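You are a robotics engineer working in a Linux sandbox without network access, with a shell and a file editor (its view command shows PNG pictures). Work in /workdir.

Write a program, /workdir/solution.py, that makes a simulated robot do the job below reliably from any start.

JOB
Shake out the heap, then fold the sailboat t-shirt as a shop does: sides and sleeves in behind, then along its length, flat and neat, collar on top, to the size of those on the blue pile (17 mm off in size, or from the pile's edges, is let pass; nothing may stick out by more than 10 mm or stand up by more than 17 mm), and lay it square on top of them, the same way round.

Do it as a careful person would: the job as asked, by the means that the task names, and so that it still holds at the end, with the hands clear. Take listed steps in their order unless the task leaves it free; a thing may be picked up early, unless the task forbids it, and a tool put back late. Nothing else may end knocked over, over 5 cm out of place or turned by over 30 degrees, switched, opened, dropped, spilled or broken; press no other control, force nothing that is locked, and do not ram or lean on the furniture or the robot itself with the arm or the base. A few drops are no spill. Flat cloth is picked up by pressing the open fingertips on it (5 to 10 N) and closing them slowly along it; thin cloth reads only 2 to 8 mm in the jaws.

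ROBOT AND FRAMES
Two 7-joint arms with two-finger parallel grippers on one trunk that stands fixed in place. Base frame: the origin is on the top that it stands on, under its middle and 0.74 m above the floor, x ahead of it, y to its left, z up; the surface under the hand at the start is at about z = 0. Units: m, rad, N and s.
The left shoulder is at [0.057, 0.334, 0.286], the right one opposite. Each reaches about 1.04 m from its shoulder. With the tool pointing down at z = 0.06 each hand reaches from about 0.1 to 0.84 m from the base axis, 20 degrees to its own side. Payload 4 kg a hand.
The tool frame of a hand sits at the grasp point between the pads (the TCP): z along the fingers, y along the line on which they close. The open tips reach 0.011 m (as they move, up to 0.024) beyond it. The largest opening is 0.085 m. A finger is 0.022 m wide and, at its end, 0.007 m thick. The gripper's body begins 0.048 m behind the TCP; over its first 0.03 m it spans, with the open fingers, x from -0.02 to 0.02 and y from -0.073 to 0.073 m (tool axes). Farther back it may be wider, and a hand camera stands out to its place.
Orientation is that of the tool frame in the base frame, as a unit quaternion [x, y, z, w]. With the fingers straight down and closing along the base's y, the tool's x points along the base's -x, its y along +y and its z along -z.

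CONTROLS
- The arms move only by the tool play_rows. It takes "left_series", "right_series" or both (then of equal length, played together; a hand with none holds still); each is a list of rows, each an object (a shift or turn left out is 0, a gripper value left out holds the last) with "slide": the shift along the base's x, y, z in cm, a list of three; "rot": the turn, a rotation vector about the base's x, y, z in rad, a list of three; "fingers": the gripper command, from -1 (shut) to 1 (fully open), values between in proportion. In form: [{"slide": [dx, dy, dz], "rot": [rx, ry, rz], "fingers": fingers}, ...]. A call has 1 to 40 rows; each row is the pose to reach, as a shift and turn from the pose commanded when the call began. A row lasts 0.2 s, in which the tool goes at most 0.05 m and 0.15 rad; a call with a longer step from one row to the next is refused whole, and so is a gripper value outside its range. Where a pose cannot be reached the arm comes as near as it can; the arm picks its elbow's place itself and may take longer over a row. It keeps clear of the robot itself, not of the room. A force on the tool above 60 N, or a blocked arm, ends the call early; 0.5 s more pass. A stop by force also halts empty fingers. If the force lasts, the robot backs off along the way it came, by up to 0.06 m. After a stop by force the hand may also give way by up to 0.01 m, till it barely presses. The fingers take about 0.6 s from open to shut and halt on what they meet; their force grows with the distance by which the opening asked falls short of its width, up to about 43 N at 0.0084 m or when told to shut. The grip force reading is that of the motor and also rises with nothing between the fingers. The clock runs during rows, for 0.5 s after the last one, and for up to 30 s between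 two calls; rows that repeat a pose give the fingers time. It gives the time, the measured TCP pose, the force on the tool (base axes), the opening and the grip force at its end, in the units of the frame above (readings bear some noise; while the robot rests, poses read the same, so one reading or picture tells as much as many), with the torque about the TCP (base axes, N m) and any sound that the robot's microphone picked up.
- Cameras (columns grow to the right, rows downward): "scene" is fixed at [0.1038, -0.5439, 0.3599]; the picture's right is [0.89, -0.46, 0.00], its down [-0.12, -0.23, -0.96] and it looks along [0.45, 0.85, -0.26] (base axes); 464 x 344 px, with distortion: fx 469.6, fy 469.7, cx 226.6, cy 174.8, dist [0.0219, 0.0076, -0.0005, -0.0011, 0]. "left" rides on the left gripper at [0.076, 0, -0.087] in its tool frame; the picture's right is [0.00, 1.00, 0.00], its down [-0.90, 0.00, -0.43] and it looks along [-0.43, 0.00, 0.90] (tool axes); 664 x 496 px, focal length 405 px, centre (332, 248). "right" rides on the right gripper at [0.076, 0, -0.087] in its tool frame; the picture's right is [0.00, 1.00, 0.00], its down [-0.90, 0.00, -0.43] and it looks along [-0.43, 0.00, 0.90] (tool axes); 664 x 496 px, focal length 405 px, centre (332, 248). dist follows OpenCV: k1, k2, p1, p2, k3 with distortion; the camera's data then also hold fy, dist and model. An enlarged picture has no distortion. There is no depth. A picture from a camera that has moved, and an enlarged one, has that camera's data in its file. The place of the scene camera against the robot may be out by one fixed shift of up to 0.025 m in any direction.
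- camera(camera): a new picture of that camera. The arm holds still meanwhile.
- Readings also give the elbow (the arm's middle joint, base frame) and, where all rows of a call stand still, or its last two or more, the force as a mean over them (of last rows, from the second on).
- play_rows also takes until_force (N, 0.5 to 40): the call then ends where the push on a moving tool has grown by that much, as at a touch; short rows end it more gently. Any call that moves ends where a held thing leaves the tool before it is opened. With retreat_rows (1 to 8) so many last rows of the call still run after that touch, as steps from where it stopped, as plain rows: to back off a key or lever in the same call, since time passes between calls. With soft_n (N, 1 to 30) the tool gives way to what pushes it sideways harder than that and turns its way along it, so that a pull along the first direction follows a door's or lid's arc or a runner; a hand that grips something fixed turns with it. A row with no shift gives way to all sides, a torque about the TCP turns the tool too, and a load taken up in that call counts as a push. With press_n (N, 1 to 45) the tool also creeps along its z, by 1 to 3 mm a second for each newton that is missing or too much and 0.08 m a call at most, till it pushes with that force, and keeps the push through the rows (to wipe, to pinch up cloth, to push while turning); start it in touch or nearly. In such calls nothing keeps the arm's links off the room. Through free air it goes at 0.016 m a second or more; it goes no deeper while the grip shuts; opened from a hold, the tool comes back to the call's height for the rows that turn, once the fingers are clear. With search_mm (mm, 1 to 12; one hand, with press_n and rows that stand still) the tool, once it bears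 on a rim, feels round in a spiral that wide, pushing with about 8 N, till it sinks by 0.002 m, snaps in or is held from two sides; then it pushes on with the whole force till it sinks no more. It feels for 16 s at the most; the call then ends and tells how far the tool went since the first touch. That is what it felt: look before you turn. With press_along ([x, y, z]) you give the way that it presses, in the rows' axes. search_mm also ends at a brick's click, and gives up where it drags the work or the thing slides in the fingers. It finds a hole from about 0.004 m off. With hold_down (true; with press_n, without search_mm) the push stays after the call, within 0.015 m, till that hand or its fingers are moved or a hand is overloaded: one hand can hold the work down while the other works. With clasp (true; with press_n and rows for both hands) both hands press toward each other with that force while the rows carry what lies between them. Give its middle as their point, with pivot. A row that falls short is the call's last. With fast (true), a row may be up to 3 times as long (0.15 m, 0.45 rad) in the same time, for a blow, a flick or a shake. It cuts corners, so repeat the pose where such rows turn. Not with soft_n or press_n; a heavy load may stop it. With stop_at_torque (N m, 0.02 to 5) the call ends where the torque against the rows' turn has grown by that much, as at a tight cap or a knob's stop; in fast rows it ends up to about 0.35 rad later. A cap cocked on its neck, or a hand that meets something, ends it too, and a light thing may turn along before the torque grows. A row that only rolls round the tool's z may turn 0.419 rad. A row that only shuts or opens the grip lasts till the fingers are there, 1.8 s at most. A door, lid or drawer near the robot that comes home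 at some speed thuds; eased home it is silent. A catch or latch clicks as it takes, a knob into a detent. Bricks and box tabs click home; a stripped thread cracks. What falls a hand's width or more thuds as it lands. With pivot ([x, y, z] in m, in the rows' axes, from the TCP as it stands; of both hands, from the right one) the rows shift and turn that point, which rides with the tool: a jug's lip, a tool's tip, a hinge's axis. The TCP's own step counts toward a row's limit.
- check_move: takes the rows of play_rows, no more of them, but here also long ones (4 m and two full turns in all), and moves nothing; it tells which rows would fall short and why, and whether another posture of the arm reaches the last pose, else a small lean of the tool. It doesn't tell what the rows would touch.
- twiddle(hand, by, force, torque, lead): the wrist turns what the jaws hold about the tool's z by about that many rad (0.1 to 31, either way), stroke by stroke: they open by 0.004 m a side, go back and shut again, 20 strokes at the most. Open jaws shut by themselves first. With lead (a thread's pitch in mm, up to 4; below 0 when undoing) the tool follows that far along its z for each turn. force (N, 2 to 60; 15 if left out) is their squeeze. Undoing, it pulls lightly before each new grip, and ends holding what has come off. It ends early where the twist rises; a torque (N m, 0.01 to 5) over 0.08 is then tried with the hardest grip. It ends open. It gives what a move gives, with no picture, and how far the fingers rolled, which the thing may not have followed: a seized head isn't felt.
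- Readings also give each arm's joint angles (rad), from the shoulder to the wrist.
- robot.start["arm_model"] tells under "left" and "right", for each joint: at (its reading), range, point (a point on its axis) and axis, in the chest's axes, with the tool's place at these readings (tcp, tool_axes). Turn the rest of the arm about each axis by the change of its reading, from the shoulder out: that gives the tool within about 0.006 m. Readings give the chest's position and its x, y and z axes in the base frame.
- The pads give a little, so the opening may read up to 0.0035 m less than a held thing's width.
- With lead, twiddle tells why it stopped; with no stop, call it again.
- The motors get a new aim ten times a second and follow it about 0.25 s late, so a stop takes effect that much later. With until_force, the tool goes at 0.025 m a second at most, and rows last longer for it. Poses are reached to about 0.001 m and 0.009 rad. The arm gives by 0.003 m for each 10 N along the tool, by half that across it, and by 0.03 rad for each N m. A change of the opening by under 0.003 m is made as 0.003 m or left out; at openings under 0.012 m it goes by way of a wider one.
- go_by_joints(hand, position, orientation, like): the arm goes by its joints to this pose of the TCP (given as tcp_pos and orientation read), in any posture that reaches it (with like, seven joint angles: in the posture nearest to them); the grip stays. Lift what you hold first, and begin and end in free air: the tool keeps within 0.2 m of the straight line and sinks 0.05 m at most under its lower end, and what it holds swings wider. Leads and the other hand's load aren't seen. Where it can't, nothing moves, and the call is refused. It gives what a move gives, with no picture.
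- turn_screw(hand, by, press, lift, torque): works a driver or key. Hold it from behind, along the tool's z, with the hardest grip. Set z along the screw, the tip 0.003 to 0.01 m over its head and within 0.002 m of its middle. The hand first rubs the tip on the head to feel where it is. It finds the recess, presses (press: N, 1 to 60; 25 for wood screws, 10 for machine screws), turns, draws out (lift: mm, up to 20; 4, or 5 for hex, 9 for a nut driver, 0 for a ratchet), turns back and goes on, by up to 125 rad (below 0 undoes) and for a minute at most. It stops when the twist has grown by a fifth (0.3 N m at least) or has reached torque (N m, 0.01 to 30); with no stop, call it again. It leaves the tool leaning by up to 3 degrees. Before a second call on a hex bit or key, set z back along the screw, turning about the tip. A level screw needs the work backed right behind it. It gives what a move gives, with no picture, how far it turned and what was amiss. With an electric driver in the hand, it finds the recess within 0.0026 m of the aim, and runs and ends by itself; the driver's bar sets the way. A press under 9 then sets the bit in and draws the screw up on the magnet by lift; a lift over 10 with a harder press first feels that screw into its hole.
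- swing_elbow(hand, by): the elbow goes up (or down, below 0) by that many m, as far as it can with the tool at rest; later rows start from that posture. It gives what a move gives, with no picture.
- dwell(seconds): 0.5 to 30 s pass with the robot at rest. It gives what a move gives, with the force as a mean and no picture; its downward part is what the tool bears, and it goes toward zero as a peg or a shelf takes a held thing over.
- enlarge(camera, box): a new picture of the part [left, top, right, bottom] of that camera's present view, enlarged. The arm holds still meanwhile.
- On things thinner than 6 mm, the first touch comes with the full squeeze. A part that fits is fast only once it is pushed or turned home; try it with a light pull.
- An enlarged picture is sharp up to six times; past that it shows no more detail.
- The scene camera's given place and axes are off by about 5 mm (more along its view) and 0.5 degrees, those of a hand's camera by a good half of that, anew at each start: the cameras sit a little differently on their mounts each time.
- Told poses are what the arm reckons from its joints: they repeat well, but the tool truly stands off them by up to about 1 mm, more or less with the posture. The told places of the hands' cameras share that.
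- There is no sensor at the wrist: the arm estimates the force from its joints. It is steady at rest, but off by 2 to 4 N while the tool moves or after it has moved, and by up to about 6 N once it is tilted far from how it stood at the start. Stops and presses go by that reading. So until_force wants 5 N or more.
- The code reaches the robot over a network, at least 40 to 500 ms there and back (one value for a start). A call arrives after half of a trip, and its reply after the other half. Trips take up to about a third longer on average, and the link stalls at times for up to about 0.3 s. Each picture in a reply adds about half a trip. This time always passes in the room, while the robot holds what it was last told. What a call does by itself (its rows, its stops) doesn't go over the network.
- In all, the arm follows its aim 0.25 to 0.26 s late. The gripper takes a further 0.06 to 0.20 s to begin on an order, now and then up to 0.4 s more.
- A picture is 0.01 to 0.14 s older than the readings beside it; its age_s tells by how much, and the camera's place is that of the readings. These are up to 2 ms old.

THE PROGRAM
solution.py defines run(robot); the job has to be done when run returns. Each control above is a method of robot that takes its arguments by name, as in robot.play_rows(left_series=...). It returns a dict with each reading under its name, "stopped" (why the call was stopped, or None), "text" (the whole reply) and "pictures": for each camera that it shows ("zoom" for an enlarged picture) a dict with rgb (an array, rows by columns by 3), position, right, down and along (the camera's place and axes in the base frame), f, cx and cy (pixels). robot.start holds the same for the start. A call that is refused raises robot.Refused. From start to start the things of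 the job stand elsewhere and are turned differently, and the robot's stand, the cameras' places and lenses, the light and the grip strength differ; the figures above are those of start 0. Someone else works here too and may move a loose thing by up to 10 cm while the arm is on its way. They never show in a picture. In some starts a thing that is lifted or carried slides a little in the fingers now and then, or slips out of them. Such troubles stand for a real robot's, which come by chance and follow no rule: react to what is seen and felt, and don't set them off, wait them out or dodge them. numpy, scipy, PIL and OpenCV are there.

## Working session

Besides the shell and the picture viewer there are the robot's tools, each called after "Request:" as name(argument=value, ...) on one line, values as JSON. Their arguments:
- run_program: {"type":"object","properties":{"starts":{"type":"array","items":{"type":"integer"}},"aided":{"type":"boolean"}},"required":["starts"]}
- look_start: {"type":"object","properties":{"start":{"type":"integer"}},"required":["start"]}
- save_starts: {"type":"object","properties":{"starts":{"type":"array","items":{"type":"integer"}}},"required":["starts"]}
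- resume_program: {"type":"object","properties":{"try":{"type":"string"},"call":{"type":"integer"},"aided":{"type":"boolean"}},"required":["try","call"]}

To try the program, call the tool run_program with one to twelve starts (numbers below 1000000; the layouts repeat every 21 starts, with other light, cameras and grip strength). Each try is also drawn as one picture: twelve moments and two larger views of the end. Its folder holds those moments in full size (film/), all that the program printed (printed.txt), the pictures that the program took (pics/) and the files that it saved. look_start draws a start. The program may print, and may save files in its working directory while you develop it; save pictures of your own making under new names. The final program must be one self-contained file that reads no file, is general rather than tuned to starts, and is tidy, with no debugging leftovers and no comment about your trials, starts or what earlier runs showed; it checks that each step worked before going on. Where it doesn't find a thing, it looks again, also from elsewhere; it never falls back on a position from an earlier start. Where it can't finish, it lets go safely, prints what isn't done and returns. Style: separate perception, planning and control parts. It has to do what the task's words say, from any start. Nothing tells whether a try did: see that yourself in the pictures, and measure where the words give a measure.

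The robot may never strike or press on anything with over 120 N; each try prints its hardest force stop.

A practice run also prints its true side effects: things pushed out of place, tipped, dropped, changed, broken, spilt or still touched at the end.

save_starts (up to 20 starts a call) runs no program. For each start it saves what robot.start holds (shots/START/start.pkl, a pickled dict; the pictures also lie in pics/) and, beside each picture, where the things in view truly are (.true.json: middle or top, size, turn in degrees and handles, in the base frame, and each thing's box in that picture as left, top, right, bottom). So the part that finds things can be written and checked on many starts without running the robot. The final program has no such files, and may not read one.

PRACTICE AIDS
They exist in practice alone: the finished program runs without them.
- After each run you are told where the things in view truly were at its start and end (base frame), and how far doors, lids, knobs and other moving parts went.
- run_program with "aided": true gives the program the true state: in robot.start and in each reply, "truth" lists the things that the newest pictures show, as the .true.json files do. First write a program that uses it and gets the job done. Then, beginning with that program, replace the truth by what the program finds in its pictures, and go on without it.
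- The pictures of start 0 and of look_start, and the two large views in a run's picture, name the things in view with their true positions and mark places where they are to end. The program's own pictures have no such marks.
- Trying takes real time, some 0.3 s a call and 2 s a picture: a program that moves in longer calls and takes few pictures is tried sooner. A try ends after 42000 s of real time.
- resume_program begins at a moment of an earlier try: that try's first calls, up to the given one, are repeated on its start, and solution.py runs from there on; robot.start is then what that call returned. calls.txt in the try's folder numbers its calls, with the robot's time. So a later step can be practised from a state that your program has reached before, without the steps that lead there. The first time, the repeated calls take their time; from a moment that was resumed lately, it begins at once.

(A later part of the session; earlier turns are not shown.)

```bash
cd /workdir && cat src/b_perception.py
```

```text
# ----------------------------------------------------------------------------
# Perception
#
# Pictures are redrawn as maps seen from straight above, and colours are read
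# as log ratios against the table's wood, which takes out light and colour cast.
# ----------------------------------------------------------------------------

CELL = 0.002
MAP_ORIGIN = np.array([-0.06, -0.76])
MAP_SIZE = (540, 760)
BLUE_GREY, BLUE_CLOTH, BLUE_DEEP = 0.27, 0.68, 0.97
RELIEF_BIAS, ROUNDED_EDGE, SHADED_RIM = 0.003, 0.011, 0.006
SHIRT_WIDTH, SHIRT_LENGTH = 0.32, 0.44


def to_cell(xy):
    return (np.asarray(xy)[..., :2] - MAP_ORIGIN) / CELL


def to_world(cell):
    return np.asarray(cell) * CELL + MAP_ORIGIN


def disc(radius):
    n = 2 * int(round(radius / CELL)) + 1
    return cv2.getStructuringElement(cv2.MORPH_ELLIPSE, (n, n))


def opened(mask, radius):
    return cv2.morphologyEx(mask.astype(np.uint8), cv2.MORPH_OPEN, disc(radius)) > 0


def closed(mask, radius):
    return cv2.morphologyEx(mask.astype(np.uint8), cv2.MORPH_CLOSE, disc(radius)) > 0


def grown(mask, radius):
    return cv2.dilate(mask.astype(np.uint8), disc(radius)) > 0


def largest_part(mask):
    count, labels, sizes, _ = cv2.connectedComponentsWithStats(mask.astype(np.uint8), connectivity=4)
    if count < 2:
        return np.zeros(mask.shape, bool)
    return labels == 1 + np.argmax(sizes[1:, cv2.CC_STAT_AREA])


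def polygon_mask(points):
    mask = np.zeros(MAP_SIZE[::-1], np.uint8)
    cv2.fillPoly(mask, [np.round(to_cell(points) * 16).astype(np.int32)], 1, shift=4)
    return mask > 0


def area_of(mask):
    return mask.sum() * CELL ** 2


def points_of(mask):
    return to_world(np.argwhere(mask)[:, ::-1])


def outline_of(mask):
    """The outer border of a mask, counterclockwise."""
    contours, _ = cv2.findContours(mask.astype(np.uint8), cv2.RETR_EXTERNAL, cv2.CHAIN_APPROX_NONE)
    contour = max(contours, key=cv2.contourArea)
    return to_world(contour[::1 if cv2.contourArea(contour, True) > 0 else -1, 0])


def read_map(values, xy):
    """A map's values at points, interpolated."""
    cell = to_cell(xy)
    return ndimage.map_coordinates(values.astype(np.float32, copy=False), [cell[..., 1], cell[..., 0]], order=1)


def clear_of_fingers(x, y):
    """Whether a hand camera's ray (right and down, per unit depth) passes the open fingers."""
    return (y < 0.16) | ((np.abs(x) < 0.28) & (y < 0.55))


class View:
    """A hand camera's picture: blueness, greenness and brightness against the table."""

    def __init__(self, picture):
        self.f, self.centre = picture["f"], np.array([picture["cx"], picture["cy"]])
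        self.place = np.array(picture["position"], float)
        self.axes = np.array([picture["right"], picture["down"], picture["along"]], float)
        self.lens = np.array([[self.f, 0, self.centre[0]], [0, picture.get("fy", self.f), self.centre[1]], [0, 0, 1]])
        rgb = np.asarray(picture["rgb"], np.float32)
        if picture.get("dist") is not None:
            rgb = cv2.undistort(rgb, self.lens, np.array(picture["dist"], float))
        red, green, blue = cv2.split(np.log(cv2.GaussianBlur(rgb, (0, 0), 0.8) + 1))
        rows, columns = np.indices(red.shape)
        free = clear_of_fingers((columns - self.centre[0]) / self.f, (rows - self.centre[1]) / self.f)
        self.layers = np.dstack([blue - red, green - 0.6 * red - 0.4 * blue, green, free]).astype(np.float32)
        weave = (red + green + blue - cv2.GaussianBlur(red + green + blue, (0, 0), 5)) / 3
        self.weave = free * weave / np.sqrt(cv2.GaussianBlur(weave ** 2, (0, 0), 5) + 2e-5)

    def wood_colour(self):
        """The colour of the table between the arms, or None if too little of it shows."""
        blue, green, bright, seen = self.from_above()
        near = seen & polygon_mask(np.array([[0.07, -0.25], [0.33, -0.25], [0.33, 0.25], [0.07, 0.25]]))
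        if area_of(near) < 0.02:
            return None
        near &= blue < np.percentile(blue[near], 10) + 0.15
        return np.array([np.median(layer[near]) for layer in (blue, green, bright)], np.float32)

    def balance(self, wood):
        self.layers[:, :, :3] -= wood
        return self

    def redrawn(self, layers, origin, cell, size, height):
        plane = np.column_stack([[cell, 0, 0], [0, cell, 0], np.r_[origin, height] - self.place])
        return cv2.warpPerspective(layers, self.lens @ self.axes @ plane, size, flags=cv2.INTER_LINEAR | cv2.WARP_INVERSE_MAP)

    def from_above(self, height=0.0):
        """Maps of blueness, greenness, brightness and what is in view, for a level plane."""
        step = self.f * CELL / (self.place[2] - height)
        layers = cv2.GaussianBlur(self.layers, (0, 0), 0.35 * step) if step > 1.8 else self.layers
        blue, green, bright, seen = cv2.split(self.redrawn(layers, MAP_ORIGIN, CELL, MAP_SIZE, height))
        return blue, green, bright, seen > 0.99

    def cast(self, xy, height, onto=0.0):
        """Where points at a height appear in the map of another plane."""
        return self.place[:2] + (xy - self.place[:2]) * (self.place[2] - onto) / (self.place[2] - height)


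class Table:
    """The table top: its edges, which of them have a wall behind, and what else lies on it."""

    def __init__(self, views):
        votes = {kind: np.zeros(MAP_SIZE[::-1], np.int16) for kind in ("wood", "cloth", "grey", "other")}
        for view in views:
            blue, green, _, seen = view.from_above()
            wood = (blue < BLUE_GREY) & (cv2.GaussianBlur(green, (0, 0), 2) > -0.028)
            grey = (blue >= BLUE_GREY) & (blue < BLUE_CLOTH)
            cloth = blue >= BLUE_CLOTH
            for kind, mask in (("wood", wood), ("cloth", cloth), ("grey", grey), ("other", ~(wood | grey | cloth))):
                votes[kind] += mask & seen
        wood = opened(votes["wood"] > votes["other"], 0.012)
        top = largest_part(wood | grown(opened(votes["cloth"] > 0, 0.012), 0.01)) & wood
        if area_of(top) < 0.1:
            raise Failure("the table was not found")
        hull = cv2.convexHull(to_cell(outline_of(closed(top, 0.03) | top)).astype(np.float32))
        hull = cv2.convexHull(np.vstack([hull[:, 0], to_cell(points_of(top)[::50])]).astype(np.float32))
        self.corners = to_world(cv2.approxPolyDP(hull, 0.006 / CELL, True)[:, 0].astype(float))
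        self.mask = polygon_mask(self.corners)
        self.clutter = opened(self.mask & (votes["other"] > votes["wood"] + votes["cloth"]), 0.02)
        edges, walls = [], []
        for a, b in zip(self.corners, np.roll(self.corners, -1, 0)):
            outward = -left_of(unit(b - a))
            edges.append(np.r_[outward, outward @ a])
            beyond = np.linspace(a, b, 40) + 0.04 * outward
            grey, other = (read_map(votes[kind], beyond).sum() for kind in ("grey", "other"))
            if np.linalg.norm(b - a) > 0.3 and outward[0] > -0.5 and grey > 2 * other + 15:
                walls.append(edges[-1])
        self.edges, self.walls = np.array(edges), np.array(walls).reshape(-1, 3)

    def inside(self, xy):
        """Distance of points from the nearest edge, negative off the table."""
        return np.min(self.edges[:, 2] - xy[..., :2] @ self.edges[:, :2].T, axis=-1)

    def from_walls(self, xy):
        return np.min(self.walls[:, 2] - xy[..., :2] @ self.walls[:, :2].T, axis=-1, initial=1.0)


class Box:
    """A rectangle in the plane with a collar end: x runs across it and y towards the collar."""

    def __init__(self, centre, angle, width, length, height=0.0):
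        self.centre, self.angle = np.asarray(centre, float), angle
        self.width, self.length, self.height = width, length, height
        self.up = along(angle)
        self.right = -left_of(self.up)

    def at(self, x, y):
        return self.centre + np.multiply.outer(x, self.right) + np.multiply.outer(y, self.up)

    def local(self, xy):
        d = np.asarray(xy)[..., :2] - self.centre
        return np.stack([d @ self.right, d @ self.up], -1)

    def corners(self, margin=0.0):
        x, y = self.width / 2 + margin, self.length / 2 + margin
        return self.at(np.array([x, -x, -x, x]), np.array([y, y, -y, -y]))

    def distance(self, xy):
        """Distance of points from the rectangle, negative within it."""
        d = np.abs(self.local(xy)) - [self.width / 2, self.length / 2]
        return np.linalg.norm(np.maximum(d, 0), axis=-1) + np.minimum(d.max(-1), 0)


def fit_box(mask, near_angle):
    """The rectangle round a folded shirt, with its axis midway between the two long sides."""
    border, angle = outline_of(mask), near_angle
    for _ in range(3):
        box = Box(border.mean(0), angle, 0, 0)
        x, y = box.local(border).T
        middle = np.abs(y - (y.max() + y.min()) / 2) < 0.33 * np.ptp(y)
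        slopes = [np.polyfit(y[middle & side], x[middle & side], 1)[0] for side in (x < 0, x > 0)]
        angle -= np.arctan(np.mean(slopes))
    box = Box(box.centre, angle, 0, 0)
    local = box.local(border)
    low, high = local.min(0) - CELL / 2, local.max(0) + CELL / 2
    return Box(box.at(*(low + high) / 2), angle, *(high - low))


def relief(views, places):
    """The surface's height at places, from where the weave matches in two views; NaN where it does not."""
    origin, cell, heights = places.min(0) - 0.01, 0.001, np.arange(0.0, 0.14, 0.001)
    columns, rows = np.round((places - origin) / cell).astype(int).T
    size = (int(columns.max()) + 10, int(rows.max()) + 10)
    matches = []
    for height in heights:
        a, b = (view.redrawn(view.weave, origin, cell, size, height) for view in views)
        ab, aa, bb = (cv2.GaussianBlur(product, (0, 0), 4)[rows, columns] for product in (a * b, a * a, b * b))
        matches.append(ab / np.sqrt(aa * bb + 1e-3))
    return np.where(np.max(matches, axis=0) > 0.6, heights[np.argmax(matches, axis=0)], np.nan)


def pile_top(view, height):
    """The pale shirt on top of the pile, and whether all of it is in view."""
    blue, _, bright, seen = view.from_above(height)
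    pale = seen & (blue > BLUE_CLOTH) & (blue < BLUE_DEEP)
    core = largest_part(opened(pale, 0.012))
    if area_of(core) < 0.008:
        return core, False
    edge = seen & (blue > 0.45) & (blue < BLUE_DEEP) & (bright > np.median(bright[core]) - 0.4)
    top = ndimage.binary_fill_holes(largest_part(opened(edge & grown(core, 0.012), 0.004)))
    return top, bool(seen[grown(top, 0.006)].all())


def fit_pile(views):
    """The pile as a Box, from two views of it from above; None if they do not show it whole."""
    top, whole = pile_top(views[0], 0.03)
    if not whole or area_of(top) < 0.02:
        return None
    heights = relief(views, points_of(~grown(~top, 0.025))[::7])
    if np.isfinite(heights).mean() < 0.2:
        return None
    height = float(np.nanmedian(heights)) + RELIEF_BIAS
    top, _ = pile_top(views[0], height - ROUNDED_EDGE)
    _, sides, degrees = cv2.minAreaRect(to_cell(outline_of(top)).astype(np.float32))
    box = fit_box(top, np.radians(degrees + (90 if sides[0] < sides[1] else 0)))
    y = box.local(points_of(top))[:, 1]
    collar_ahead = np.sum(y > box.length / 2 - 0.02) < np.sum(y < 0.02 - box.length / 2)
    return Box(box.centre, wrap(box.angle + (0 if collar_ahead else np.pi)),
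               box.width + SHADED_RIM, box.length + SHADED_RIM, height)


class Cloth:
    """The shirt as one view shows it: its silhouette on a level plane, and its print."""

    def __init__(self, view, table, pile, height=0.004):
        self.height = height
        self.blue, green, self.bright, seen = view.from_above(height)
        behind_pile = np.zeros_like(seen)
        if pile is not None:
            rim = pile.corners(0.019)
            shadow = np.vstack([view.cast(rim, z, height) for z in (0.0, pile.height)])
            behind_pile = polygon_mask(cv2.convexHull(shadow.astype(np.float32))[:, 0])
        self.seen = seen.copy()
        seen &= grown(table.mask, 0.05)
        core = opened(seen & (self.blue > BLUE_DEEP) & ~behind_pile, 0.008)
        level = np.median(self.bright[core]) if core.any() else 0.0
        over_pile = opened(seen & (self.blue > BLUE_DEEP) & (self.bright > level - 0.45), 0.006)
        plain = seen & (self.blue > 0.6) & ~behind_pile | over_pile & behind_pile
        vivid = seen & ((green < -0.15) | ((self.blue < -0.4) & (green > 0.08)))
        body = largest_part(opened(plain | vivid & grown(core, 0.04), 0.003) & (grown(core, 0.04) | behind_pile))
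        self.mask = ndimage.binary_fill_holes(body)
        self.print = opened(self.mask & (self.blue < BLUE_CLOTH), 0.003)
        self.area = area_of(self.mask)
        self.found = self.area > 0.008
        self.face_up = area_of(self.print) > 0.0015
        self.whole = False
        if self.found:
            self.whole = bool(self.seen[grown(self.mask, 0.006)].all())
            self.outline = outline_of(self.mask)
            self.centre = points_of(self.mask).mean(0)

    def edge(self, start, direction, farthest=0.4):
        """How far the cloth reaches from a point on it in a direction."""
        steps = np.arange(0, farthest, 0.001)
        off = np.flatnonzero(read_map(self.mask, start + steps[:, None] * direction) < 0.5)
        return steps[off[0]] if len(off) else farthest

    def inside_edge(self, start, direction, inset):
        """The point that lies inset from the cloth's edge, on the way from start in a direction."""
        return start + (self.edge(start, direction) - inset) * direction

    def reaches(self, frame, side, heights):
        """How far the cloth reaches from a frame's middle line to one side, at heights along it."""
        return np.array([self.edge(frame.at(0.0, y), side * frame.right) for y in heights])

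    def changes(self, view, place):
        """Round a place: the share of the cloth that a close view no longer shows, and of the bare top now covered."""
        blue, _, _, seen = view.from_above(self.height)
        near = seen & polygon_mask(place + 0.04 * along(np.arange(12) * np.pi / 6).T)
        cloth, bare = near & ~grown(~self.mask, 0.006), near & ~grown(self.mask, 0.006)
        return (blue[cloth] < 0.6).sum() / (cloth.sum() + 10), (blue[bare] > BLUE_DEEP).sum() / (bare.sum() + 10)


def footprint(cloths):
    """What lies on the table in all views, without the parts that only stand in the way of one."""
    mask = np.ones(MAP_SIZE[::-1], bool)
    for cloth in cloths:
        mask &= cloth.mask | ~cloth.seen
    return largest_part(opened(mask & np.any([cloth.mask for cloth in cloths], axis=0), 0.004))


def far_ends(mask):
    """The two points of a shape that lie farthest apart."""
    border = outline_of(mask)
    distances = np.linalg.norm(border[:, None] - border, axis=-1)
    return border[list(np.unravel_index(np.argmax(distances), distances.shape))]


def spot_near(mask, point, inset):
    """The middle of the cloth around a point of its border, moved to lie inset from that point."""
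    cloth = points_of(mask)
    middle = cloth[np.linalg.norm(cloth - point, axis=1) < 0.05].mean(0)
    return point + inset * unit(middle - point)


def corner_of(cloth, direction, inset):
    """The point of the cloth that lies farthest in a direction, moved inwards by inset."""
    reach = cloth.outline @ unit(direction)
    return cloth.outline[reach > reach.max() - 0.002].mean(0) - inset * unit(direction)


def find_hem(cloth):
    """A straight edge as wide as the shirt, with square corners: those corners and the way from it into the cloth."""
    found = []
    for angle in np.radians(np.arange(0, 360, 10)):
        up = along(angle)
        right, left = (corner_of(cloth, side * left_of(up) - up, 0.0) for side in (-1, 1))
        width = np.linalg.norm(right - left)
        frame = Box((right + left) / 2, bearing(left_of(right - left)), 0, 0)
        if abs(wrap(frame.angle - angle)) > 0.15 or not SHIRT_WIDTH - 0.06 < width < SHIRT_WIDTH + 0.03:
            continue
        hem = [cloth.edge(frame.at(x, 0.05), -frame.up) - 0.05 for x in np.linspace(-0.11, 0.11, 9)]
        sides = np.array([cloth.reaches(frame, side, (0.04, 0.07, 0.1)) for side in (1, -1)]) - width / 2
        found.append((np.abs(hem).mean() + 0.5 * np.abs(sides).mean(), frame))
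    misfit, frame = min(found, key=lambda item: item[0], default=(1.0, None))
    if misfit > 0.022:
        return None
    return [corner_of(cloth, side * frame.right - frame.up, 0.008) for side in (1, -1)], frame.up


def fit_body(cloth, near_angle, straight=0.19):
    """A shirt that lies flat, as a Box from hem to collar; its sides are straight up to that far from the hem."""
    angle = near_angle
    for _ in range(4):
        frame = Box(cloth.centre, angle, 0, 0)
        x, y = frame.local(cloth.outline).T
        hem = np.median(y[(np.abs(x) < 0.07) & (y < 0)])
        heights = hem + np.linspace(0.03, straight, 17)
        right, left = (cloth.reaches(frame, side, heights) for side in (1, -1))
        angle -= np.arctan(stats.theilslopes((right - left) / 2, heights)[0])
    middle = np.median(right - left) / 2
    top = y[np.abs(x - middle) < 0.08].max()
    return Box(frame.at(middle, (hem + top) / 2), frame.angle, np.median(right + left), top - hem + CELL)


def lies_flat(cloth, body):
    """Whether the silhouette is that of the whole body, with the collar in the middle."""
    shoulders = [cloth.edge(body.at(x, 0.0), body.up) - body.length / 2 for x in (-0.11, 0.11)]
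    chest = [cloth.reaches(body, side, (0.0, 0.06, 0.12)).min() for side in (1, -1)]
    return (abs(body.width - SHIRT_WIDTH) < 0.02 and abs(body.length - SHIRT_LENGTH) < 0.022
            and min(shoulders) > -0.06 and abs(shoulders[0] - shoulders[1]) < 0.022 and min(chest) > 0.14)
```

```bash
cd /workdir && cat src/c_space.py src/d_plan.py
```

```text
# ----------------------------------------------------------------------------
# Planning: free space, ways through it, and places to look from
#
# A path is an array of poses; a move is a dict of equally long paths by hand.
# ----------------------------------------------------------------------------

POSTS = np.array([[0.06, 0.33, 0.055, 0.34], [0.06, -0.33, 0.055, 0.34], [-0.01, 0.0, 0.05, 0.9]])  # x, y, radius, top
MARGIN = 0.012
EXTRA_LEANS = np.array([np.zeros(2)] + [r * along(a) for r in (0.2, 0.4, 0.6, 0.85) for a in np.arange(8) * np.pi / 4])
SIGHT_TILT = 0.26  # from the fingers to the middle of what the hand camera sees past them


def raised(poses, dz):
    return poses + np.array([0, 0, dz, 0, 0, 0])


def turned(poses, angle):
    return poses + np.array([0, 0, 0, angle, 0, 0])


def in_steps(move, step, turn):
    """The move cut into rows no longer than step (m) and turn (rad), and each row's place along the old paths."""
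    counts = 1
    for path in move.values():
        change = np.diff(path, axis=0)
        angles = np.abs(change[:, 3]) + np.linalg.norm(change[:, 4:], axis=1)
        lengths = np.linalg.norm(change[:, :3], axis=1) + TCP_TO_TIP * np.linalg.norm(change[:, 4:], axis=1)
        counts = np.maximum(counts, np.ceil(np.maximum(lengths / step, angles / turn)).astype(int))
    places = np.concatenate([k + np.arange(1, n + 1) / n for k, n in enumerate(counts)])
    knots = np.arange(len(counts) + 1)
    return {hand: np.column_stack([np.interp(places, knots, column) for column in np.transpose(path)])
            for hand, path in move.items()}, places


def arm_gap(one, other):
    """The room between two arms' balls, pose by pose."""
    (a, a_radii), (b, b_radii) = one, other
    return (np.linalg.norm(a[:, :, None] - b[:, None], axis=-1) - a_radii[:, None] - b_radii).min((1, 2))


class Space:
    """Tells how much room the arms have among the table, the walls, the pile and the robot itself."""

    def __init__(self):
        self.table = None
        self.pile = None

    def room(self, hand, poses):
        """Room to spare at each pose (negative where it won't do), and the arm's balls."""
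        arm = Postures(hand, poses)
        centres, radii = arm.balls()
        n = len(HAND_BALLS)
        beside = np.linalg.norm(centres[:, :n, None, :2] - POSTS[:, :2], axis=-1) - POSTS[:, 2]
        posts = np.maximum(beside, centres[:, :n, None, 2] - POSTS[:, 3]).min(-1) - radii[:n]
        room = [arm.slack, posts.min(1), (centres[:, 1:n, 2] - radii[1:n]).min(1) + 0.01]
        if self.table is not None:
            room.append((self.table.from_walls(centres) - radii).min(1) + 0.005)
            room.append(self.table.inside(centres[:, :n]).min(1) + 0.08)
        if self.pile is not None:
            apart = np.maximum(self.pile.distance(centres[:, 1:n]) - 0.01, centres[:, 1:n, 2] - self.pile.height - 0.01)
            room.append((apart - radii[1:n]).min(1) + 0.01)
        return np.min(room, axis=0), (centres, radii)

    def pair_room(self, pairs):
        """Room to spare with both hands at each pair of poses."""
        (left, left_balls), (right, right_balls) = (self.room(hand, pairs[:, k]) for k, hand in enumerate(HANDS))
        return np.min([left, right, arm_gap(left_balls, right_balls)], axis=0)

    def leaned(self, hand, path, beside=None):
        """The path leant as little as gives the arm room (beside another arm's balls): cost, path, room, balls."""
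        count, kinds = len(path), len(EXTRA_LEANS)
        extra = np.tile(EXTRA_LEANS, (count, 1, 1))
        extra[0] = np.outer(np.linspace(-0.6, 0.6, kinds), along(path[0, 3]))  # both fingertips have to touch
        options = path[:, None] + np.pad(extra, ((0, 0), (0, 0), (4, 0)))
        room, (centres, radii) = self.room(hand, options.reshape(-1, 6))
        if beside is not None:
            room = np.minimum(room, arm_gap((centres, radii), (np.repeat(beside[0], kinds, 0), beside[1])))
        room = room.reshape(count, kinds)
        low = np.clip(1.3 - path[:, 2:3] / 0.15, 0.2, 1.0)
        cost = 300 * np.clip(MARGIN - room, 0, None) + 2 * low * (extra ** 2).sum(-1)
        total, back = cost[0], []
        for k in range(1, count):
            ways = total[:, None] + 2 * ((extra[k - 1][:, None] - extra[k]) ** 2).sum(-1)
            back.append(ways.argmin(0))
            total = ways.min(0) + cost[k]
        picks = [int(total.argmin())]
        for step in back[::-1]:
            picks.insert(0, step[picks[0]])
        chosen = np.arange(count), picks
        return total.min(), options[chosen], room[chosen].min(), (centres.reshape(count, kinds, -1, 3)[chosen], radii)

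    def ways_round(self, hand, path):
        """The path with the gripper put round either way (it grips alike after a half turn), leant to fit."""
        roll = Postures(hand, path).roll
        middle = np.round(-(roll.max() + roll.min()) / 2 / np.pi)
        options = []
        for halves in (middle - 1, middle, middle + 1):
            farthest = np.abs(roll + halves * np.pi).max()
            if farthest < 3.7 or halves == middle:
                plain = turned(path, halves * np.pi)
                cost, *rest = self.leaned(hand, plain)
                options.append((cost + 0.05 * farthest, *rest, plain))
        return options

    def fit(self, paths, wanted=1):
        """The best ways to give two paths to the hands: cost, move, room and which path each hand takes."""
        pairs = [(pair, order) for order in ((0, 1), (1, 0))
                 for pair in itertools.product(*(self.ways_round(hand, paths[k]) for hand, k in zip(HANDS, order)))]
        found = []
        for pair, order in sorted(pairs, key=lambda item: item[0][0][0] + item[0][1][0]):
            if len(found) >= wanted and pair[0][0] + pair[1][0] >= found[wanted - 1][0]:
                break
            fits = [option[:4] for option in pair]
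            if arm_gap(fits[0][3], fits[1][3]).min() < MARGIN:
                for k in (0, 1, 0):
                    fits[k] = self.leaned(HANDS[k], pair[k][4], fits[1 - k][3])
            move = {hand: fitted[1] for hand, fitted in zip(HANDS, fits)}
            rows, _ = in_steps({hand: np.vstack([path[0], path]) for hand, path in move.items()}, 0.04, 0.2)
            room = self.pair_room(np.stack([rows[hand] for hand in HANDS], 1)).min()
            crossed = np.max(move["right"][:, 1] - move["left"][:, 1])
            cost = fits[0][0] + fits[1][0] + 600 * max(0.0, -room) + 30 * max(0.0, crossed - 0.03)
            found = sorted(found + [(cost, move, room, dict(zip(HANDS, order)))], key=lambda item: item[0])
        return found[:wanted]

    def parks(self, hand):
        """Poses in which a hand waits, the one farthest from the other arm first."""
        side = 1 if hand == "left" else -1
        poses = np.array([pose(SHOULDER[hand][:2] + 0.33 * along(side * a), 0.20, side * a)
                          for a in (0.6, 0.2, -0.2, -0.6, -1.0)])
        room = self.room(hand, poses)[0]
        return poses[room >= min(0.01, room.max())]

    def way(self, start, goal, margin, seed):
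        """A list of pairs of poses by which both empty hands get from one pair to another, or None.

        Where the straight way is blocked, trees of free ways are grown from both ends until they meet.
        """
        ends = np.array([start, goal])
        tightness = self.pair_room(ends) - 0.004

        def distance(a, b):
            return np.abs((a - b) * [1, 1, 1, 0.15, 0.25, 0.25]).max((-1, -2))

        def advance(a, b):
            rows = np.linspace(a, b, int(distance(a, b) / 0.02) + 2)
            needed = np.minimum(tightness + 0.05 * distance(rows[:, None], ends), margin).min(1)
            blocked = np.flatnonzero(self.pair_room(rows) < needed)
            return rows[max(blocked[0] - 2, 0)] if len(blocked) else b

        def grow(tree, target):
            branch = tree[int(np.argmin(distance(np.array([branch[-1] for branch in tree]), target)))]
            tree.append(branch + [advance(branch[-1], target)])
            return tree[-1]

        random = np.random.default_rng(seed)
        trees, target = ([[start]], [[goal]]), goal
        for attempt in range(1500):
            first = grow(trees[attempt % 2], target)
            second = grow(trees[1 - attempt % 2], first[-1])
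            if second[-1] is first[-1]:
                break
            target = start + random.random((2, 1)).round() * (goal - start)
            moved = random.random((2, 1)) < 0.7
            target = target + moved * random.normal(0, [0.15, 0.15, 0.12, 0.7, 0.25, 0.25], (2, 6))
            target[:, 2] = np.maximum(target[:, 2], ends[:, :, 2].min())
        else:
            return None
        route = (first + second[-2::-1])[::-1 if attempt % 2 else 1]
        for _ in range(2):
            route = [p for a, b in zip(route, route[1:]) for p in np.linspace(a, b, 4)[:-1]] + route[-1:]
            short, k = route[:1], 0
            while k < len(route) - 1:
                k = next((n for n in range(len(route) - 1, k + 1, -1) if advance(route[k], route[n]) is route[n]), k + 1)
                short.append(route[k])
            route = short
        return route

    def lookouts(self, hand, points, now, height):
        """Poses from which the hand's camera sees the points, best first, with the camera's places."""
        target = (points.min(0) + points.max(0)) / 2
        offsets = [np.zeros(2)] + [r * along(a) for r in (0.1, 0.2, 0.3, 0.42) for a in np.arange(8) * np.pi / 4]
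        grid = np.array([[*(target[:2] + offset), height + rise, heading] for offset in offsets
                         for rise in (0.0, 0.06, 0.12, 0.18) for heading in np.arange(-6, 6) * np.pi / 6])
        place = grid[:, :3]
        aim = target - place
        slant = np.arctan2(np.linalg.norm(aim[:, :2], axis=1), -aim[:, 2])
        lean = -SIGHT_TILT * along(grid[:, 3]).T - aim[:, :2] * (slant / (np.linalg.norm(aim[:, :2], axis=1) + 1e-9))[:, None]
        poses = np.column_stack([grid, lean])
        tcp, axes = tool_frames(poses)
        poses[:, :3] += place - (tcp + axes @ CAMERA_PLACE)
        poses[:, 3] -= 2 * np.pi * np.round(Postures(hand, poses).roll / (2 * np.pi))
        room, (centres, radii) = self.room(hand, poses)
        rays = (points[None] - place[:, None]) @ axes @ CAMERA_AXES.T
        x, y = rays[..., 0] / rays[..., 2], rays[..., 1] / rays[..., 2]
        missed = 1 - ((np.abs(x) < 0.76) & (y > -0.57) & clear_of_fingers(x * 1.05, y + 0.02)).mean(1)
        cost = (10 * missed + (missed > 0) + slant + 1.5 * (place[:, 2] - height) + 0.04 * np.abs(poses[:, 3] - now[3])
                + 0.1 * np.linalg.norm(poses[:, 4:], axis=1))
        order = [k for k in np.argsort(cost) if room[k] > 0.012]
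        return [(cost[k], poses[k], place[k], (centres[k:k + 1], radii)) for k in order]

    def viewpoints(self, points, now, height, pair):
        """Poses for both hands to look at the points, and the hands that look (two, apart, if pair), best first."""
        def hides(place, balls):
            centres, radii = balls[0][0], balls[1]
            rays = points - place
            share = np.clip((centres - place) @ rays.T / (rays ** 2).sum(1), 0, 1)
            distance = np.linalg.norm(place + share[..., None] * rays - centres[:, None], axis=-1)
            return (distance < radii[:, None] + 0.015).any()

        lookouts = {hand: self.lookouts(hand, points, now[hand], height) for hand in HANDS}
        ranked = sorted(((item, hand) for hand in HANDS for item in lookouts[hand][:40]), key=lambda e: e[0][0])
        for (_, first, place, balls), hand in ranked:
            other = OTHER[hand]
            if pair:
                for _, second, there, its_balls in lookouts[other][:250]:
                    if (np.linalg.norm(there[:2] - place[:2]) > 0.19 and arm_gap(balls, its_balls)[0] > 0.03
                            and not hides(place, its_balls) and not hides(there, balls)):
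                        return {hand: first, other: second}, [hand, other]
            else:
                for rest in (now[other], *self.parks(other)):
                    its_balls = Postures(other, rest).balls()
                    if rest[2] > 0.15 and arm_gap(balls, its_balls)[0] > 0.03 and not hides(place, its_balls):
                        return {hand: first, other: rest}, [hand]
        raise Failure("no place to look from was found")


# ----------------------------------------------------------------------------
# Planning: the steps
#
# Places on the shirt are (x, y): from its middle line, and up from its hem.
# ----------------------------------------------------------------------------

SHIRT_WIDTH, SHIRT_LENGTH = 0.322, 0.437
HALF_OUTLINE = np.array([[0.161, 0.0], [0.161, 0.255], [0.2, 0.228], [0.255, 0.285], [0.19, 0.345], [0.125, 0.40],
                         [0.052, 0.437]])
ON_TABLE, LAID = 0.004, 0.012
PILE_TOP = 0.042
LEVEL = np.zeros(2)


class Grip:
    """A pinch across the cloth's edge: where the fingers meet, and the direction that leads off the cloth."""

    def __init__(self, place, outward, z=ON_TABLE, lean=0.0):
        self.place, self.outward = place, outward
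        self.pose = pose(place, z, bearing(outward) + np.pi / 2, lean * outward)


class Step:
    """What two hands do from pinch to release; Space.fit decides which hand takes which path.

    With sweep the inner finger stays where it is and the outer one comes to it. A step with a shake
    has it at that knot of its paths.
    """

    def __init__(self, grips, paths, opening, sweep=False, pace=0.045, shake=None):
        self.grips, self.paths, self.opening = grips, paths, opening
        self.sweep, self.pace, self.shake = sweep, pace, shake


def carry_over(grips, stations, half, final_turns=(0.0, 0.0), lift=0.08):
    """Two paths that lift two grips and take them side by side through stations (middle, z, direction, lean).

    The first grip ends on the left of the stations' direction; the fingers end closing along that
    direction, but for final_turns. The first station is knot 8.
    """
    first_middle, first_z, direction, first_lean = stations[0]
    middle, span = (grips[0].place + grips[1].place) / 2, grips[0].place - grips[1].place
    turn = wrap(bearing(left_of(direction)) - bearing(span))
    paths = []
    for side, grip, final_turn in zip((1, -1), grips, final_turns):
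        heading = grip.pose[3]
        change = turn + wrap(2 * (bearing(direction) + np.pi / 2 + final_turn - heading - turn)) / 2
        knots = [grip.pose, pose(grip.place, lift, heading, grip.pose[4:] / 2)]
        for share in np.arange(1, 7) / 7:
            apart = np.linalg.norm(span) / 2 * (1 - share) + half * share
            place = middle + share * (first_middle - middle) + side * apart * along(bearing(span) + share * turn)
            lean = share * first_lean + max(0.0, 0.5 - share) * grip.pose[4:]
            knots.append(pose(place, lift + (first_z - lift) * share ** 0.5, heading + share * change, lean))
        knots += [pose(place + side * half * left_of(way), z, heading + change + wrap(bearing(way) - bearing(direction)), lean)
                  for place, z, way, lean in stations]
        paths.append(np.array(knots))
    return paths


def lay_down(grips, half, end, direction, drop, back=False):
    """Hangs the shirt from two grips, shakes it, and lays it down on a slope that ends at end."""
    run = drop + 0.02
    stations = [(end - 0.62 * run * direction, drop + 0.03, direction, LEVEL)]
    stations += [(end - share * run * direction, LAID + share * (drop - LAID), direction, LEVEL)
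                 for share in (1.0, 0.75, 0.5, 0.25, 0.0)]
    if back:
        stations[-2:] = [(end - 0.06 * direction, 0.11, direction, LEVEL), (end - 0.02 * direction, 0.10, direction, LEVEL),
                         (end - 0.11 * direction, 0.015, direction, LEVEL)]
    return Step(grips, carry_over(grips, stations, half), 0.05, shake=8)


def fold_over(grip, end, end_z, lean, rise=0.88):
    """A path that goes up and down at about 45 degrees, so that the flap does not pull at the rest."""
    share = np.linspace(0, 1, 7)
    start_z, span = grip.pose[2], end - grip.place
    z = start_z + share * (end_z - start_z) + rise * np.linalg.norm(span) * np.minimum(share, 1 - share)
    leans = np.outer(np.clip(1.25 * share, 0, 1), lean * unit(span) - grip.pose[4:]) + grip.pose[4:]
    return np.column_stack([grip.place + np.outer(share, span), z, np.full(7, grip.pose[3]), leans])


def fold_side(grips, body, side, half_width, lean=0.4, rise=0.88, sleeve_z=0.018):
    """Folds one side, held at the hem and at the sleeve, in over the back."""
    paths = []
    for grip, end_z in zip(grips, (LAID, sleeve_z)):
        x, y = body.local(grip.place)
        paths.append(fold_over(grip, body.at(2 * side * (half_width - 0.002) - x, y), end_z, lean, rise))
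    return Step(grips, paths, 0.036, sweep=True, pace=0.025)


def fold_length(grips, strip, line, lean=0.4, rise=0.88):
    """Folds the strip, held at one end, about a line across it (in the strip's frame)."""
    paths = []
    for grip in grips:
        x, y = strip.local(grip.place)
        paths.append(fold_over(grip, strip.at(x, 2 * line - y), 0.024, lean, rise))
    return Step(grips, paths, 0.04, sweep=True, pace=0.03)


def flip_onto(grips, packet, pile, lean=0.3):
    """Lifts the packet, collar underneath, by its fold, and lays it on the pile with the collar landing first."""
    x, y = packet.local(np.array([grip.place for grip in grips])).T
    hanging = packet.length / 2 - y.mean()
    direction = -pile.up
    end = pile.at(0.0, packet.length / 2 - hanging)
    run = hanging + 0.03
    stations = [(end - run * direction, PILE_TOP + hanging + 0.04, direction, LEVEL)]
    stations += [(end - share * run * direction, PILE_TOP + 0.02 + share ** 0.9 * (hanging - 0.01), direction,
                  (1 - share) * lean * direction) for share in (1.0, 0.75, 0.5, 0.25, 0.0)]
    order = np.argsort(x)
    grips = [grips[k] for k in order]
    turns = [wrap(bearing(grip.outward) - bearing(-packet.up)) for grip in grips]
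    return Step(grips, carry_over(grips, stations, np.ptp(x) / 2, [-t for t in turns]), 0.05, pace=0.03)


# ----------------------------------------------------------------------------
# Planning: where on the table to work
# ----------------------------------------------------------------------------

def dense(polygon, spacing=0.04):
    return np.concatenate([np.linspace(a, b, int(np.linalg.norm(b - a) / spacing) + 2)[:-1]
                           for a, b in zip(polygon, np.roll(polygon, -1, 0))])


def mirrored(half):
    return np.vstack([half, (half * [-1, 1])[::-1]])


def clearance(space, xy):
    """How far points on the table are from its edges, the walls, the pile and the robot."""
    posts = (np.linalg.norm(xy[..., None, :] - POSTS[:, :2], axis=-1) - POSTS[:, 2]).min(-1)
    return np.min([space.pile.distance(xy) - 0.015, space.table.inside(xy), space.table.from_walls(xy) - 0.01,
                   posts - 0.02, xy[..., 0] - 0.08], axis=0)


def clear_places(space, shape, angle, enough=0.03, most=3):
    """A few places, well apart, for a shape's origin, with the clearance that the shape has at each."""
    grid = np.mgrid[0.1:0.85:0.01, -0.6:0.6:0.01].reshape(2, -1).T
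    grid = grid[clearance(space, grid) > 0.08]
    room = clearance(space, grid[:, None] + Box(LEVEL, angle, 0, 0).at(*shape.T)).min(1)
    merit = np.minimum(room, enough) + 0.1 * room - 0.03 * np.linalg.norm(grid - [0.4, 0.0], axis=1)
    places = []
    for k in np.argsort(-merit):
        if len(places) == most or merit[k] < merit.max() - 0.015:
            break
        if all(np.linalg.norm(grid[k] - place) > 0.04 for place, _ in places):
            places.append((grid[k], room[k]))
    return places


def on_shirt(body, x, y):
    return body.at(x, y - body.length / 2)


def hem_lay(grips, body):
    """Lays the shirt, held at the hem, face down on a site; the first grip is on the left as seen from its back."""
    return lay_down(grips, 0.153, on_shirt(body, 0.0, 0.008), -body.up, 0.44)


def folding_cost(space, body):
    """How awkward it is for the arms to lay the shirt on a site, fold it there and take it to the pile."""
    def grips(x, y, direction, skew, *rest):
        return [Grip(on_shirt(body, side * x, y), rotated(direction, side * skew), *rest) for side in (1, -1)]

    packet = Box(on_shirt(body, 0.0, 0.323), body.angle, space.pile.width, space.pile.length)
    plans = [[path[8:] for path in hem_lay(grips(0.153, 0.008, -body.up, 0.0), body).paths],
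             fold_length(grips(0.066, 0.024, -body.up, 0.37), body, -0.008).paths,
             flip_onto(grips(0.066, 0.22, -body.up, 0.2, LAID, 0.3), packet, space.pile).paths]
    for side in (1, -1):
        held = [Grip(on_shirt(body, side * x, y), side * body.right) for x, y in ((0.137, 0.013), (0.227, 0.285))]
        plans.append(fold_side(held, body, side, 0.0915).paths)
    return sum(space.fit(paths)[0][0] for paths in plans)


def choose_site(space):
    """Where the shirt is to lie for folding, as a Box."""
    shape = dense(mirrored(HALF_OUTLINE)) - [0.0, SHIRT_LENGTH / 2]
    sites = [(room, Box(place, angle, SHIRT_WIDTH, SHIRT_LENGTH)) for angle in np.radians(np.arange(0, 360, 10))
             for place, room in clear_places(space, shape, angle)]
    sites.sort(key=lambda site: -site[0])
    return min(sites[:40], key=lambda site: folding_cost(space, site[1]) + 1000 * max(0.0, 0.025 - site[0]))[1]


def hem_grips(corners, print_way):
    """Grips on the two corners of the hem, first the one on the left of the way that the print will face."""
    corners = sorted(corners, key=lambda corner: -corner @ left_of(print_way))
    across = unit(corners[0] - corners[1])
    return [Grip(corner, rotated(side * across, np.pi / 2)) for corner, side in zip(corners, (1, -1))]


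def choose_first_lay(space, grips, face_up, body, back=False):
    """The step that shakes the heap out, and the Box round where the shirt then lies."""
    shape = dense(mirrored(np.array([[0.18, -0.27], [0.17, -0.08], [0.22, -0.04], [0.22, 0.02]])))
    now = bearing(grips[0].place - grips[1].place) - np.pi / 2
    options = []
    for angle in now + np.radians(np.arange(-150, 151, 15)):
        way = along(angle)
        for end, room in clear_places(space, shape, angle, most=2):
            step = lay_down(grips, 0.195, end, way, 0.30, back)
            corners = [end - 0.235 * way + side * 0.15 * left_of(way) for side in (1, -1)]
            following = hem_lay(hem_grips(corners, way if face_up else -way), body)
            cost = space.fit(step.paths)[0][0] + space.fit(following.paths)[0][0] + 500 * max(0.0, 0.02 - room)
            options.append((cost + 0.3 * abs(angle - now), step, Box(end - 0.12 * way, angle, 0.46, 0.36)))
    return min(options, key=lambda option: option[0])
```

```bash
cd /workdir && cat src/e_control.py src/f_job.py
```

```text
# ----------------------------------------------------------------------------
# Control
# ----------------------------------------------------------------------------

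PRESS = 7.0
NEARLY_SHUT, EMPTY_JAWS = 0.018, 0.0007


def tip_drop(opening):
    """How much higher the fingertips stand at this opening than when shut."""
    return 0.057 * (1 - np.sqrt(1 - ((opening / 2 - 0.005) / 0.057) ** 2))


def touching(grip, shift, opening):
    """The pose in which the open fingertips touch the cloth for a grip."""
    return raised(grip + opening * shift, 0.009 * np.linalg.norm(grip[4:]) - tip_drop(opening))


class Arms:
    """Moves the two hands and takes their pictures."""

    def __init__(self, robot, space):
        self.robot, self.space = robot, space
        self.wood = {}
        self.pose = {}
        self.read(robot.start)

    def read(self, reply):
        self.reply = reply
        for hand in HANDS:
            tcp = np.array(reply[f"{hand}_tcp_pos"], float)
            axes = Rotation.from_quat(reply[f"{hand}_orientation"]).as_matrix()
            self.pose[hand] = pose_of(tcp, axes, 0.0)
            roll = reply[f"{hand}_joint angles"][6] * (-1 if hand == "left" else 1)
            self.pose[hand][3] += 2 * np.pi * np.round((roll - Postures(hand, self.pose[hand]).roll[0]) / (2 * np.pi))

    def jaws(self, hand):
        return self.reply[f"{hand}_gripper_width"]

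    def holds(self, hand):
        return EMPTY_JAWS < self.jaws(hand)

    def series(self, rows, openings=()):
        """Rows of poses as the robot takes them; openings has a width (or None) for each row."""
        series = {}
        for hand, path in rows.items():
            (tcp,), (axes,) = tool_frames(self.pose[hand])
            tcps, frames = tool_frames(path)
            turns = Rotation.from_matrix(frames @ axes.T).as_rotvec()
            series[f"{hand}_series"] = [{"slide": (100 * (p - tcp)).tolist(), "rot": r.tolist()}
                                        for p, r in zip(tcps, turns)]
            for row, width in zip(series[f"{hand}_series"], openings):
                if width is not None:
                    row["fingers"] = float(np.clip(2 * width / FULL_OPENING - 1, -1, 1))
        return series

    def play(self, rows, openings=(), **options):
        self.read(self.robot.play_rows(**self.series(rows, openings), **options))

    def rows_in_reach(self, rows):
        """How many of the rows the robot can play as it stands."""
        short = re.findall(r"row (\d+)", self.robot.check_move(**self.series(rows))["text"])
        return min(map(int, short)) - 1 if short else len(next(iter(rows.values())))

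    def can_follow(self, move):
        """Whether the robot finds the whole of a move in reach."""
        for step in (0.06, 0.1, 0.2):
            rows, places = in_steps({hand: np.vstack([self.pose[hand], path]) for hand, path in move.items()}, step, 4 * step)
            if len(places) <= 40:
                break
        return self.rows_in_reach({hand: path[:40] for hand, path in rows.items()}) == min(len(places), 40)

    def raise_elbows(self, tolerance):
        """Swings each elbow up that has sunk away from where the planning takes it to be."""
        for hand in HANDS:
            offset = Postures(hand, self.pose[hand]).elbow[0] - self.reply[f"{hand}_elbow"]
            if np.linalg.norm(offset) > tolerance:
                try:
                    self.read(self.robot.swing_elbow(hand=hand, by=float(max(offset[2], 0.0) + 0.02)))
                except self.robot.Refused:
                    pass

    def follow(self, move, step=0.04, turn=0.14, openings=None, checked=True):
        """Goes along a move from the present poses; openings has a width (or None) for each of its poses."""
        rows, places = in_steps({hand: np.vstack([self.pose[hand], path]) for hand, path in move.items()}, step, turn)
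        widths = [None if openings is None else openings[int(np.ceil(place - 1e-9)) - 1] for place in places]
        options = {"fast": True} if step > 0.048 or turn > 0.148 else {}
        done, halted_at = 0, None
        while done < len(places):
            part = {hand: path[done:done + 40] for hand, path in rows.items()}
            count = min(40, len(places) - done)
            free = self.rows_in_reach(part) if checked else count
            end = done + (count if free == count else max(free - 1, 0))
            if end > done:
                self.play({hand: path[done:end] for hand, path in rows.items()}, widths[done:end], **options)
                short = max(np.linalg.norm(self.pose[hand][:3] - path[end - 1, :3]) for hand, path in rows.items())
                if self.reply["stopped"] or short > 0.02:
                    raise Failure(f"a move ended early ({self.reply['stopped'] or 'out of reach'})")
            if free < count:
                if halted_at == end:
                    raise Blocked("the arms cannot go on")
                self.raise_elbows(0.02)
                halted_at = end
            done = end

    def travel(self, goal, opening, lowest):
        """Brings the empty hands to poses, crossing no lower than lowest; a hand without one keeps out of the way."""
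        choices = [[goal[hand]] if hand in goal else [self.pose[hand], *self.space.parks(hand)] for hand in HANDS]
        goals = np.array(list(itertools.product(*choices)))
        goals = goals[np.argmax(self.space.pair_room(goals).clip(max=0.01))]
        for attempt in range(4):
            ends = np.array([[self.pose[hand] for hand in HANDS], goals])
            clear = ends.copy()
            clear[..., 2] = np.maximum(clear[..., 2], lowest)
            route = self.space.way(*clear, margin=0.005 + 0.01 * attempt, seed=attempt)
            if route is None:
                continue
            route = np.array([ends[0], *route, ends[1]])
            moving = np.abs(np.diff(route, axis=0)).max((1, 2)) > 0.003
            moving[-1] |= not moving.any()
            try:
                self.follow({hand: route[1:][moving, k] for k, hand in enumerate(HANDS)}, 0.08, 0.3, [opening] * moving.sum())
                return self.raise_elbows(0.05)
            except Blocked:
                continue
        raise Blocked("no free way for the arms was found")

    def take_posture(self, hand, goal):
        """Goes by the joints, to end with the elbow up and the wrist unwound."""
        arm = Postures(hand, goal)
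        self.read(self.robot.go_by_joints(hand=hand, position=arm.tcp[0].tolist(), like=arm.joints(),
                                          orientation=Rotation.from_matrix(arm.axes[0]).as_quat().tolist()))

    def picture(self, hand, points=None):
        """A View from a hand's camera; with points, enlarged to the part that holds them."""
        if points is None:
            return View(self.robot.camera(camera=hand)["pictures"][hand])
        camera = self.robot.start["pictures"][hand]
        (tcp,), (axes,) = tool_frames(self.pose[hand])
        rays = (points - tcp - axes @ CAMERA_PLACE) @ axes @ CAMERA_AXES.T
        pixels = camera["f"] * rays[:, :2] / rays[:, 2:] + [camera["cx"], camera["cy"]]
        size = np.array(camera["rgb"].shape[1::-1])
        half = size / 2 * min(1.0, np.max((np.ptp(pixels, axis=0) + 16) / size))
        middle = np.clip((pixels.min(0) + pixels.max(0)) / 2, half, size - half)
        box = [int(round(v)) for v in (*(middle - half), *(middle + half))]
        return View(self.robot.enlarge(camera=hand, box=box)["pictures"]["zoom"])

    def look(self, points, height=0.5, pair=False, lowest=0.08):
        """Views of the points from above: one, or two from places apart."""
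        goal, hands = self.space.viewpoints(points, self.pose, height, pair)
        self.travel(goal, FULL_OPENING, lowest)
        return [self.picture(hand, points).balance(self.wood[hand]) for hand in hands]

    def pinch(self, grips, opening):
        """Presses the open fingertips on the cloth and closes them slowly along it, to end at the grips' poses.

        A grip is a pose and the hand's shift from it for each metre that the jaws are open.
        """
        widths = np.r_[opening, np.linspace(opening, NEARLY_SHUT, int((opening - NEARLY_SHUT) / 0.009) + 2)]
        touch = {hand: touching(*grip, opening) for hand, grip in grips.items()}
        self.follow({hand: np.array([raised(p, 0.015), p]) for hand, p in touch.items()}, 0.045, checked=False)
        self.play({hand: self.pose[hand] + np.outer(widths - opening, shift) for hand, (_, shift) in grips.items()},
                  widths, press_n=PRESS, press_along=[0, 0, -1])
        # Shut under the press, the fingers would stall on the table before they grip hard.
        self.play({hand: np.tile(raised(self.pose[hand] - NEARLY_SHUT * shift * [1, 1, 0.5, 0, 0, 0], 0.002), (2, 1))
                   for hand, (_, shift) in grips.items()}, [0.0])

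    def shake(self, direction):
        swing = np.outer([1, 1, -1, -1, 1, 1, -1, -1, 0, 0], np.r_[0.04 * direction, 0, 0, 0, 0])
        self.play({hand: self.pose[hand] + swing for hand in HANDS}, fast=True)

    def release(self, opening=0.03):
        """Opens the fingers, the lower one staying where it is, and draws the hands back along their fingers."""
        rows = {}
        for hand in HANDS:
            here = self.pose[hand]
            axes = tool_frames(here)[1][0]
            upper = axes[:, 1] * np.clip(axes[2, 1] / 0.3, -1, 1) * (opening - self.jaws(hand)) / 2
            shifts = [upper / 2, upper, upper - 0.012 * axes[:, 2], upper - 0.03 * axes[:, 2] + 0.004 * UP,
                      upper - 0.03 * axes[:, 2] + 0.025 * UP]
            rows[hand] = here + np.pad(shifts, ((0, 0), (0, 3)))
        self.play(rows, [opening])


# ----------------------------------------------------------------------------
# The job
# ----------------------------------------------------------------------------

class Job:
    def __init__(self, robot):
        self.space = Space()
        self.arms = Arms(robot, self.space)

    def survey(self):
        """Finds the table and the pile, and returns the views taken."""
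        arms = self.arms
        sides = dict(zip(HANDS, (1, -1)))
        near = {hand: pose([0.40, 0.17 * side], 0.43, 0.0) for hand, side in sides.items()}
        far = {hand: pose([0.46, 0.17 * side], 0.44, -side * (np.pi - 0.15), [-0.2, 0.0]) for hand, side in sides.items()}
        odd = [hand for hand in HANDS if arms.reply[f"{hand}_joint angles"][1] < 0.0]
        if odd:
            arms.travel({hand: arms.pose[hand] if hand in odd else near[hand] for hand in HANDS}, FULL_OPENING, 0.2)
        for hand in odd:
            arms.take_posture(hand, near[hand])
        views = []
        for station in (near, far):
            arms.travel(station, FULL_OPENING, 0.2)
            views += [arms.picture(hand) for hand in HANDS]
        arms.wood = {hand: view.wood_colour() for hand, view in zip(HANDS, views)}
        for hand, view in zip(HANDS * 2, views):
            view.balance(arms.wood[hand])
        self.table = self.space.table = Table(views)
        return views

    def look_at(self, outline, height=0.48, z=0.004, pair=False, lowest=0.08):
        """The shirt as seen from above the outline within which it should lie."""
        points = np.pad(dense(outline, 0.12), ((0, 0), (0, 1)))
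        cloths = [Cloth(view, self.table, self.space.pile, z) for view in self.arms.look(points, height, pair, lowest)]
        return cloths if pair else cloths[0]

    def approach(self, step, lowest):
        """Brings the open hands above a step's grips; gives the move from there on, and the pinch."""
        options = self.space.fit(step.paths, 3)
        options = [option for option in options if option[0] < options[0][0] + 10]
        for _, move, _, order in options + options[:1]:
            pinch = {}
            for hand, path in move.items():
                grip = step.grips[order[hand]]
                lean = abs(path[0, 4:] @ grip.outward)
                shift = np.r_[grip.outward * np.cos(lean) * (1.0 if step.sweep else 0.1), np.sin(lean), 0, 0, 0] / 2
                pinch[hand] = path[0], shift
            above = {hand: raised(touching(*grip, step.opening), 0.045) for hand, grip in pinch.items()}
            try:
                self.arms.travel(above, step.opening, lowest)
            except Blocked:
                continue
            if self.arms.can_follow(move):
                return move, pinch
        raise Blocked("the arms cannot make the move")

    def perform(self, step, lowest=0.08):
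        """Pinches the cloth, follows the step's paths and lets go."""
        arms = self.arms
        move, pinch = self.approach(step, lowest)
        arms.pinch(pinch, step.opening)
        if not all(arms.holds(hand) for hand in HANDS):
            arms.release()
            raise Missed("a hand caught no cloth")
        done = 1
        if step.shake:
            arms.follow({hand: path[1:step.shake + 1] for hand, path in move.items()}, step.pace)
            arms.shake(left_of(unit(arms.pose["left"][:2] - arms.pose["right"][:2])))
            done = step.shake + 1
        arms.follow({hand: path[done:] for hand, path in move.items()}, step.pace)
        arms.release(0.04 if step.shake else 0.028)
```

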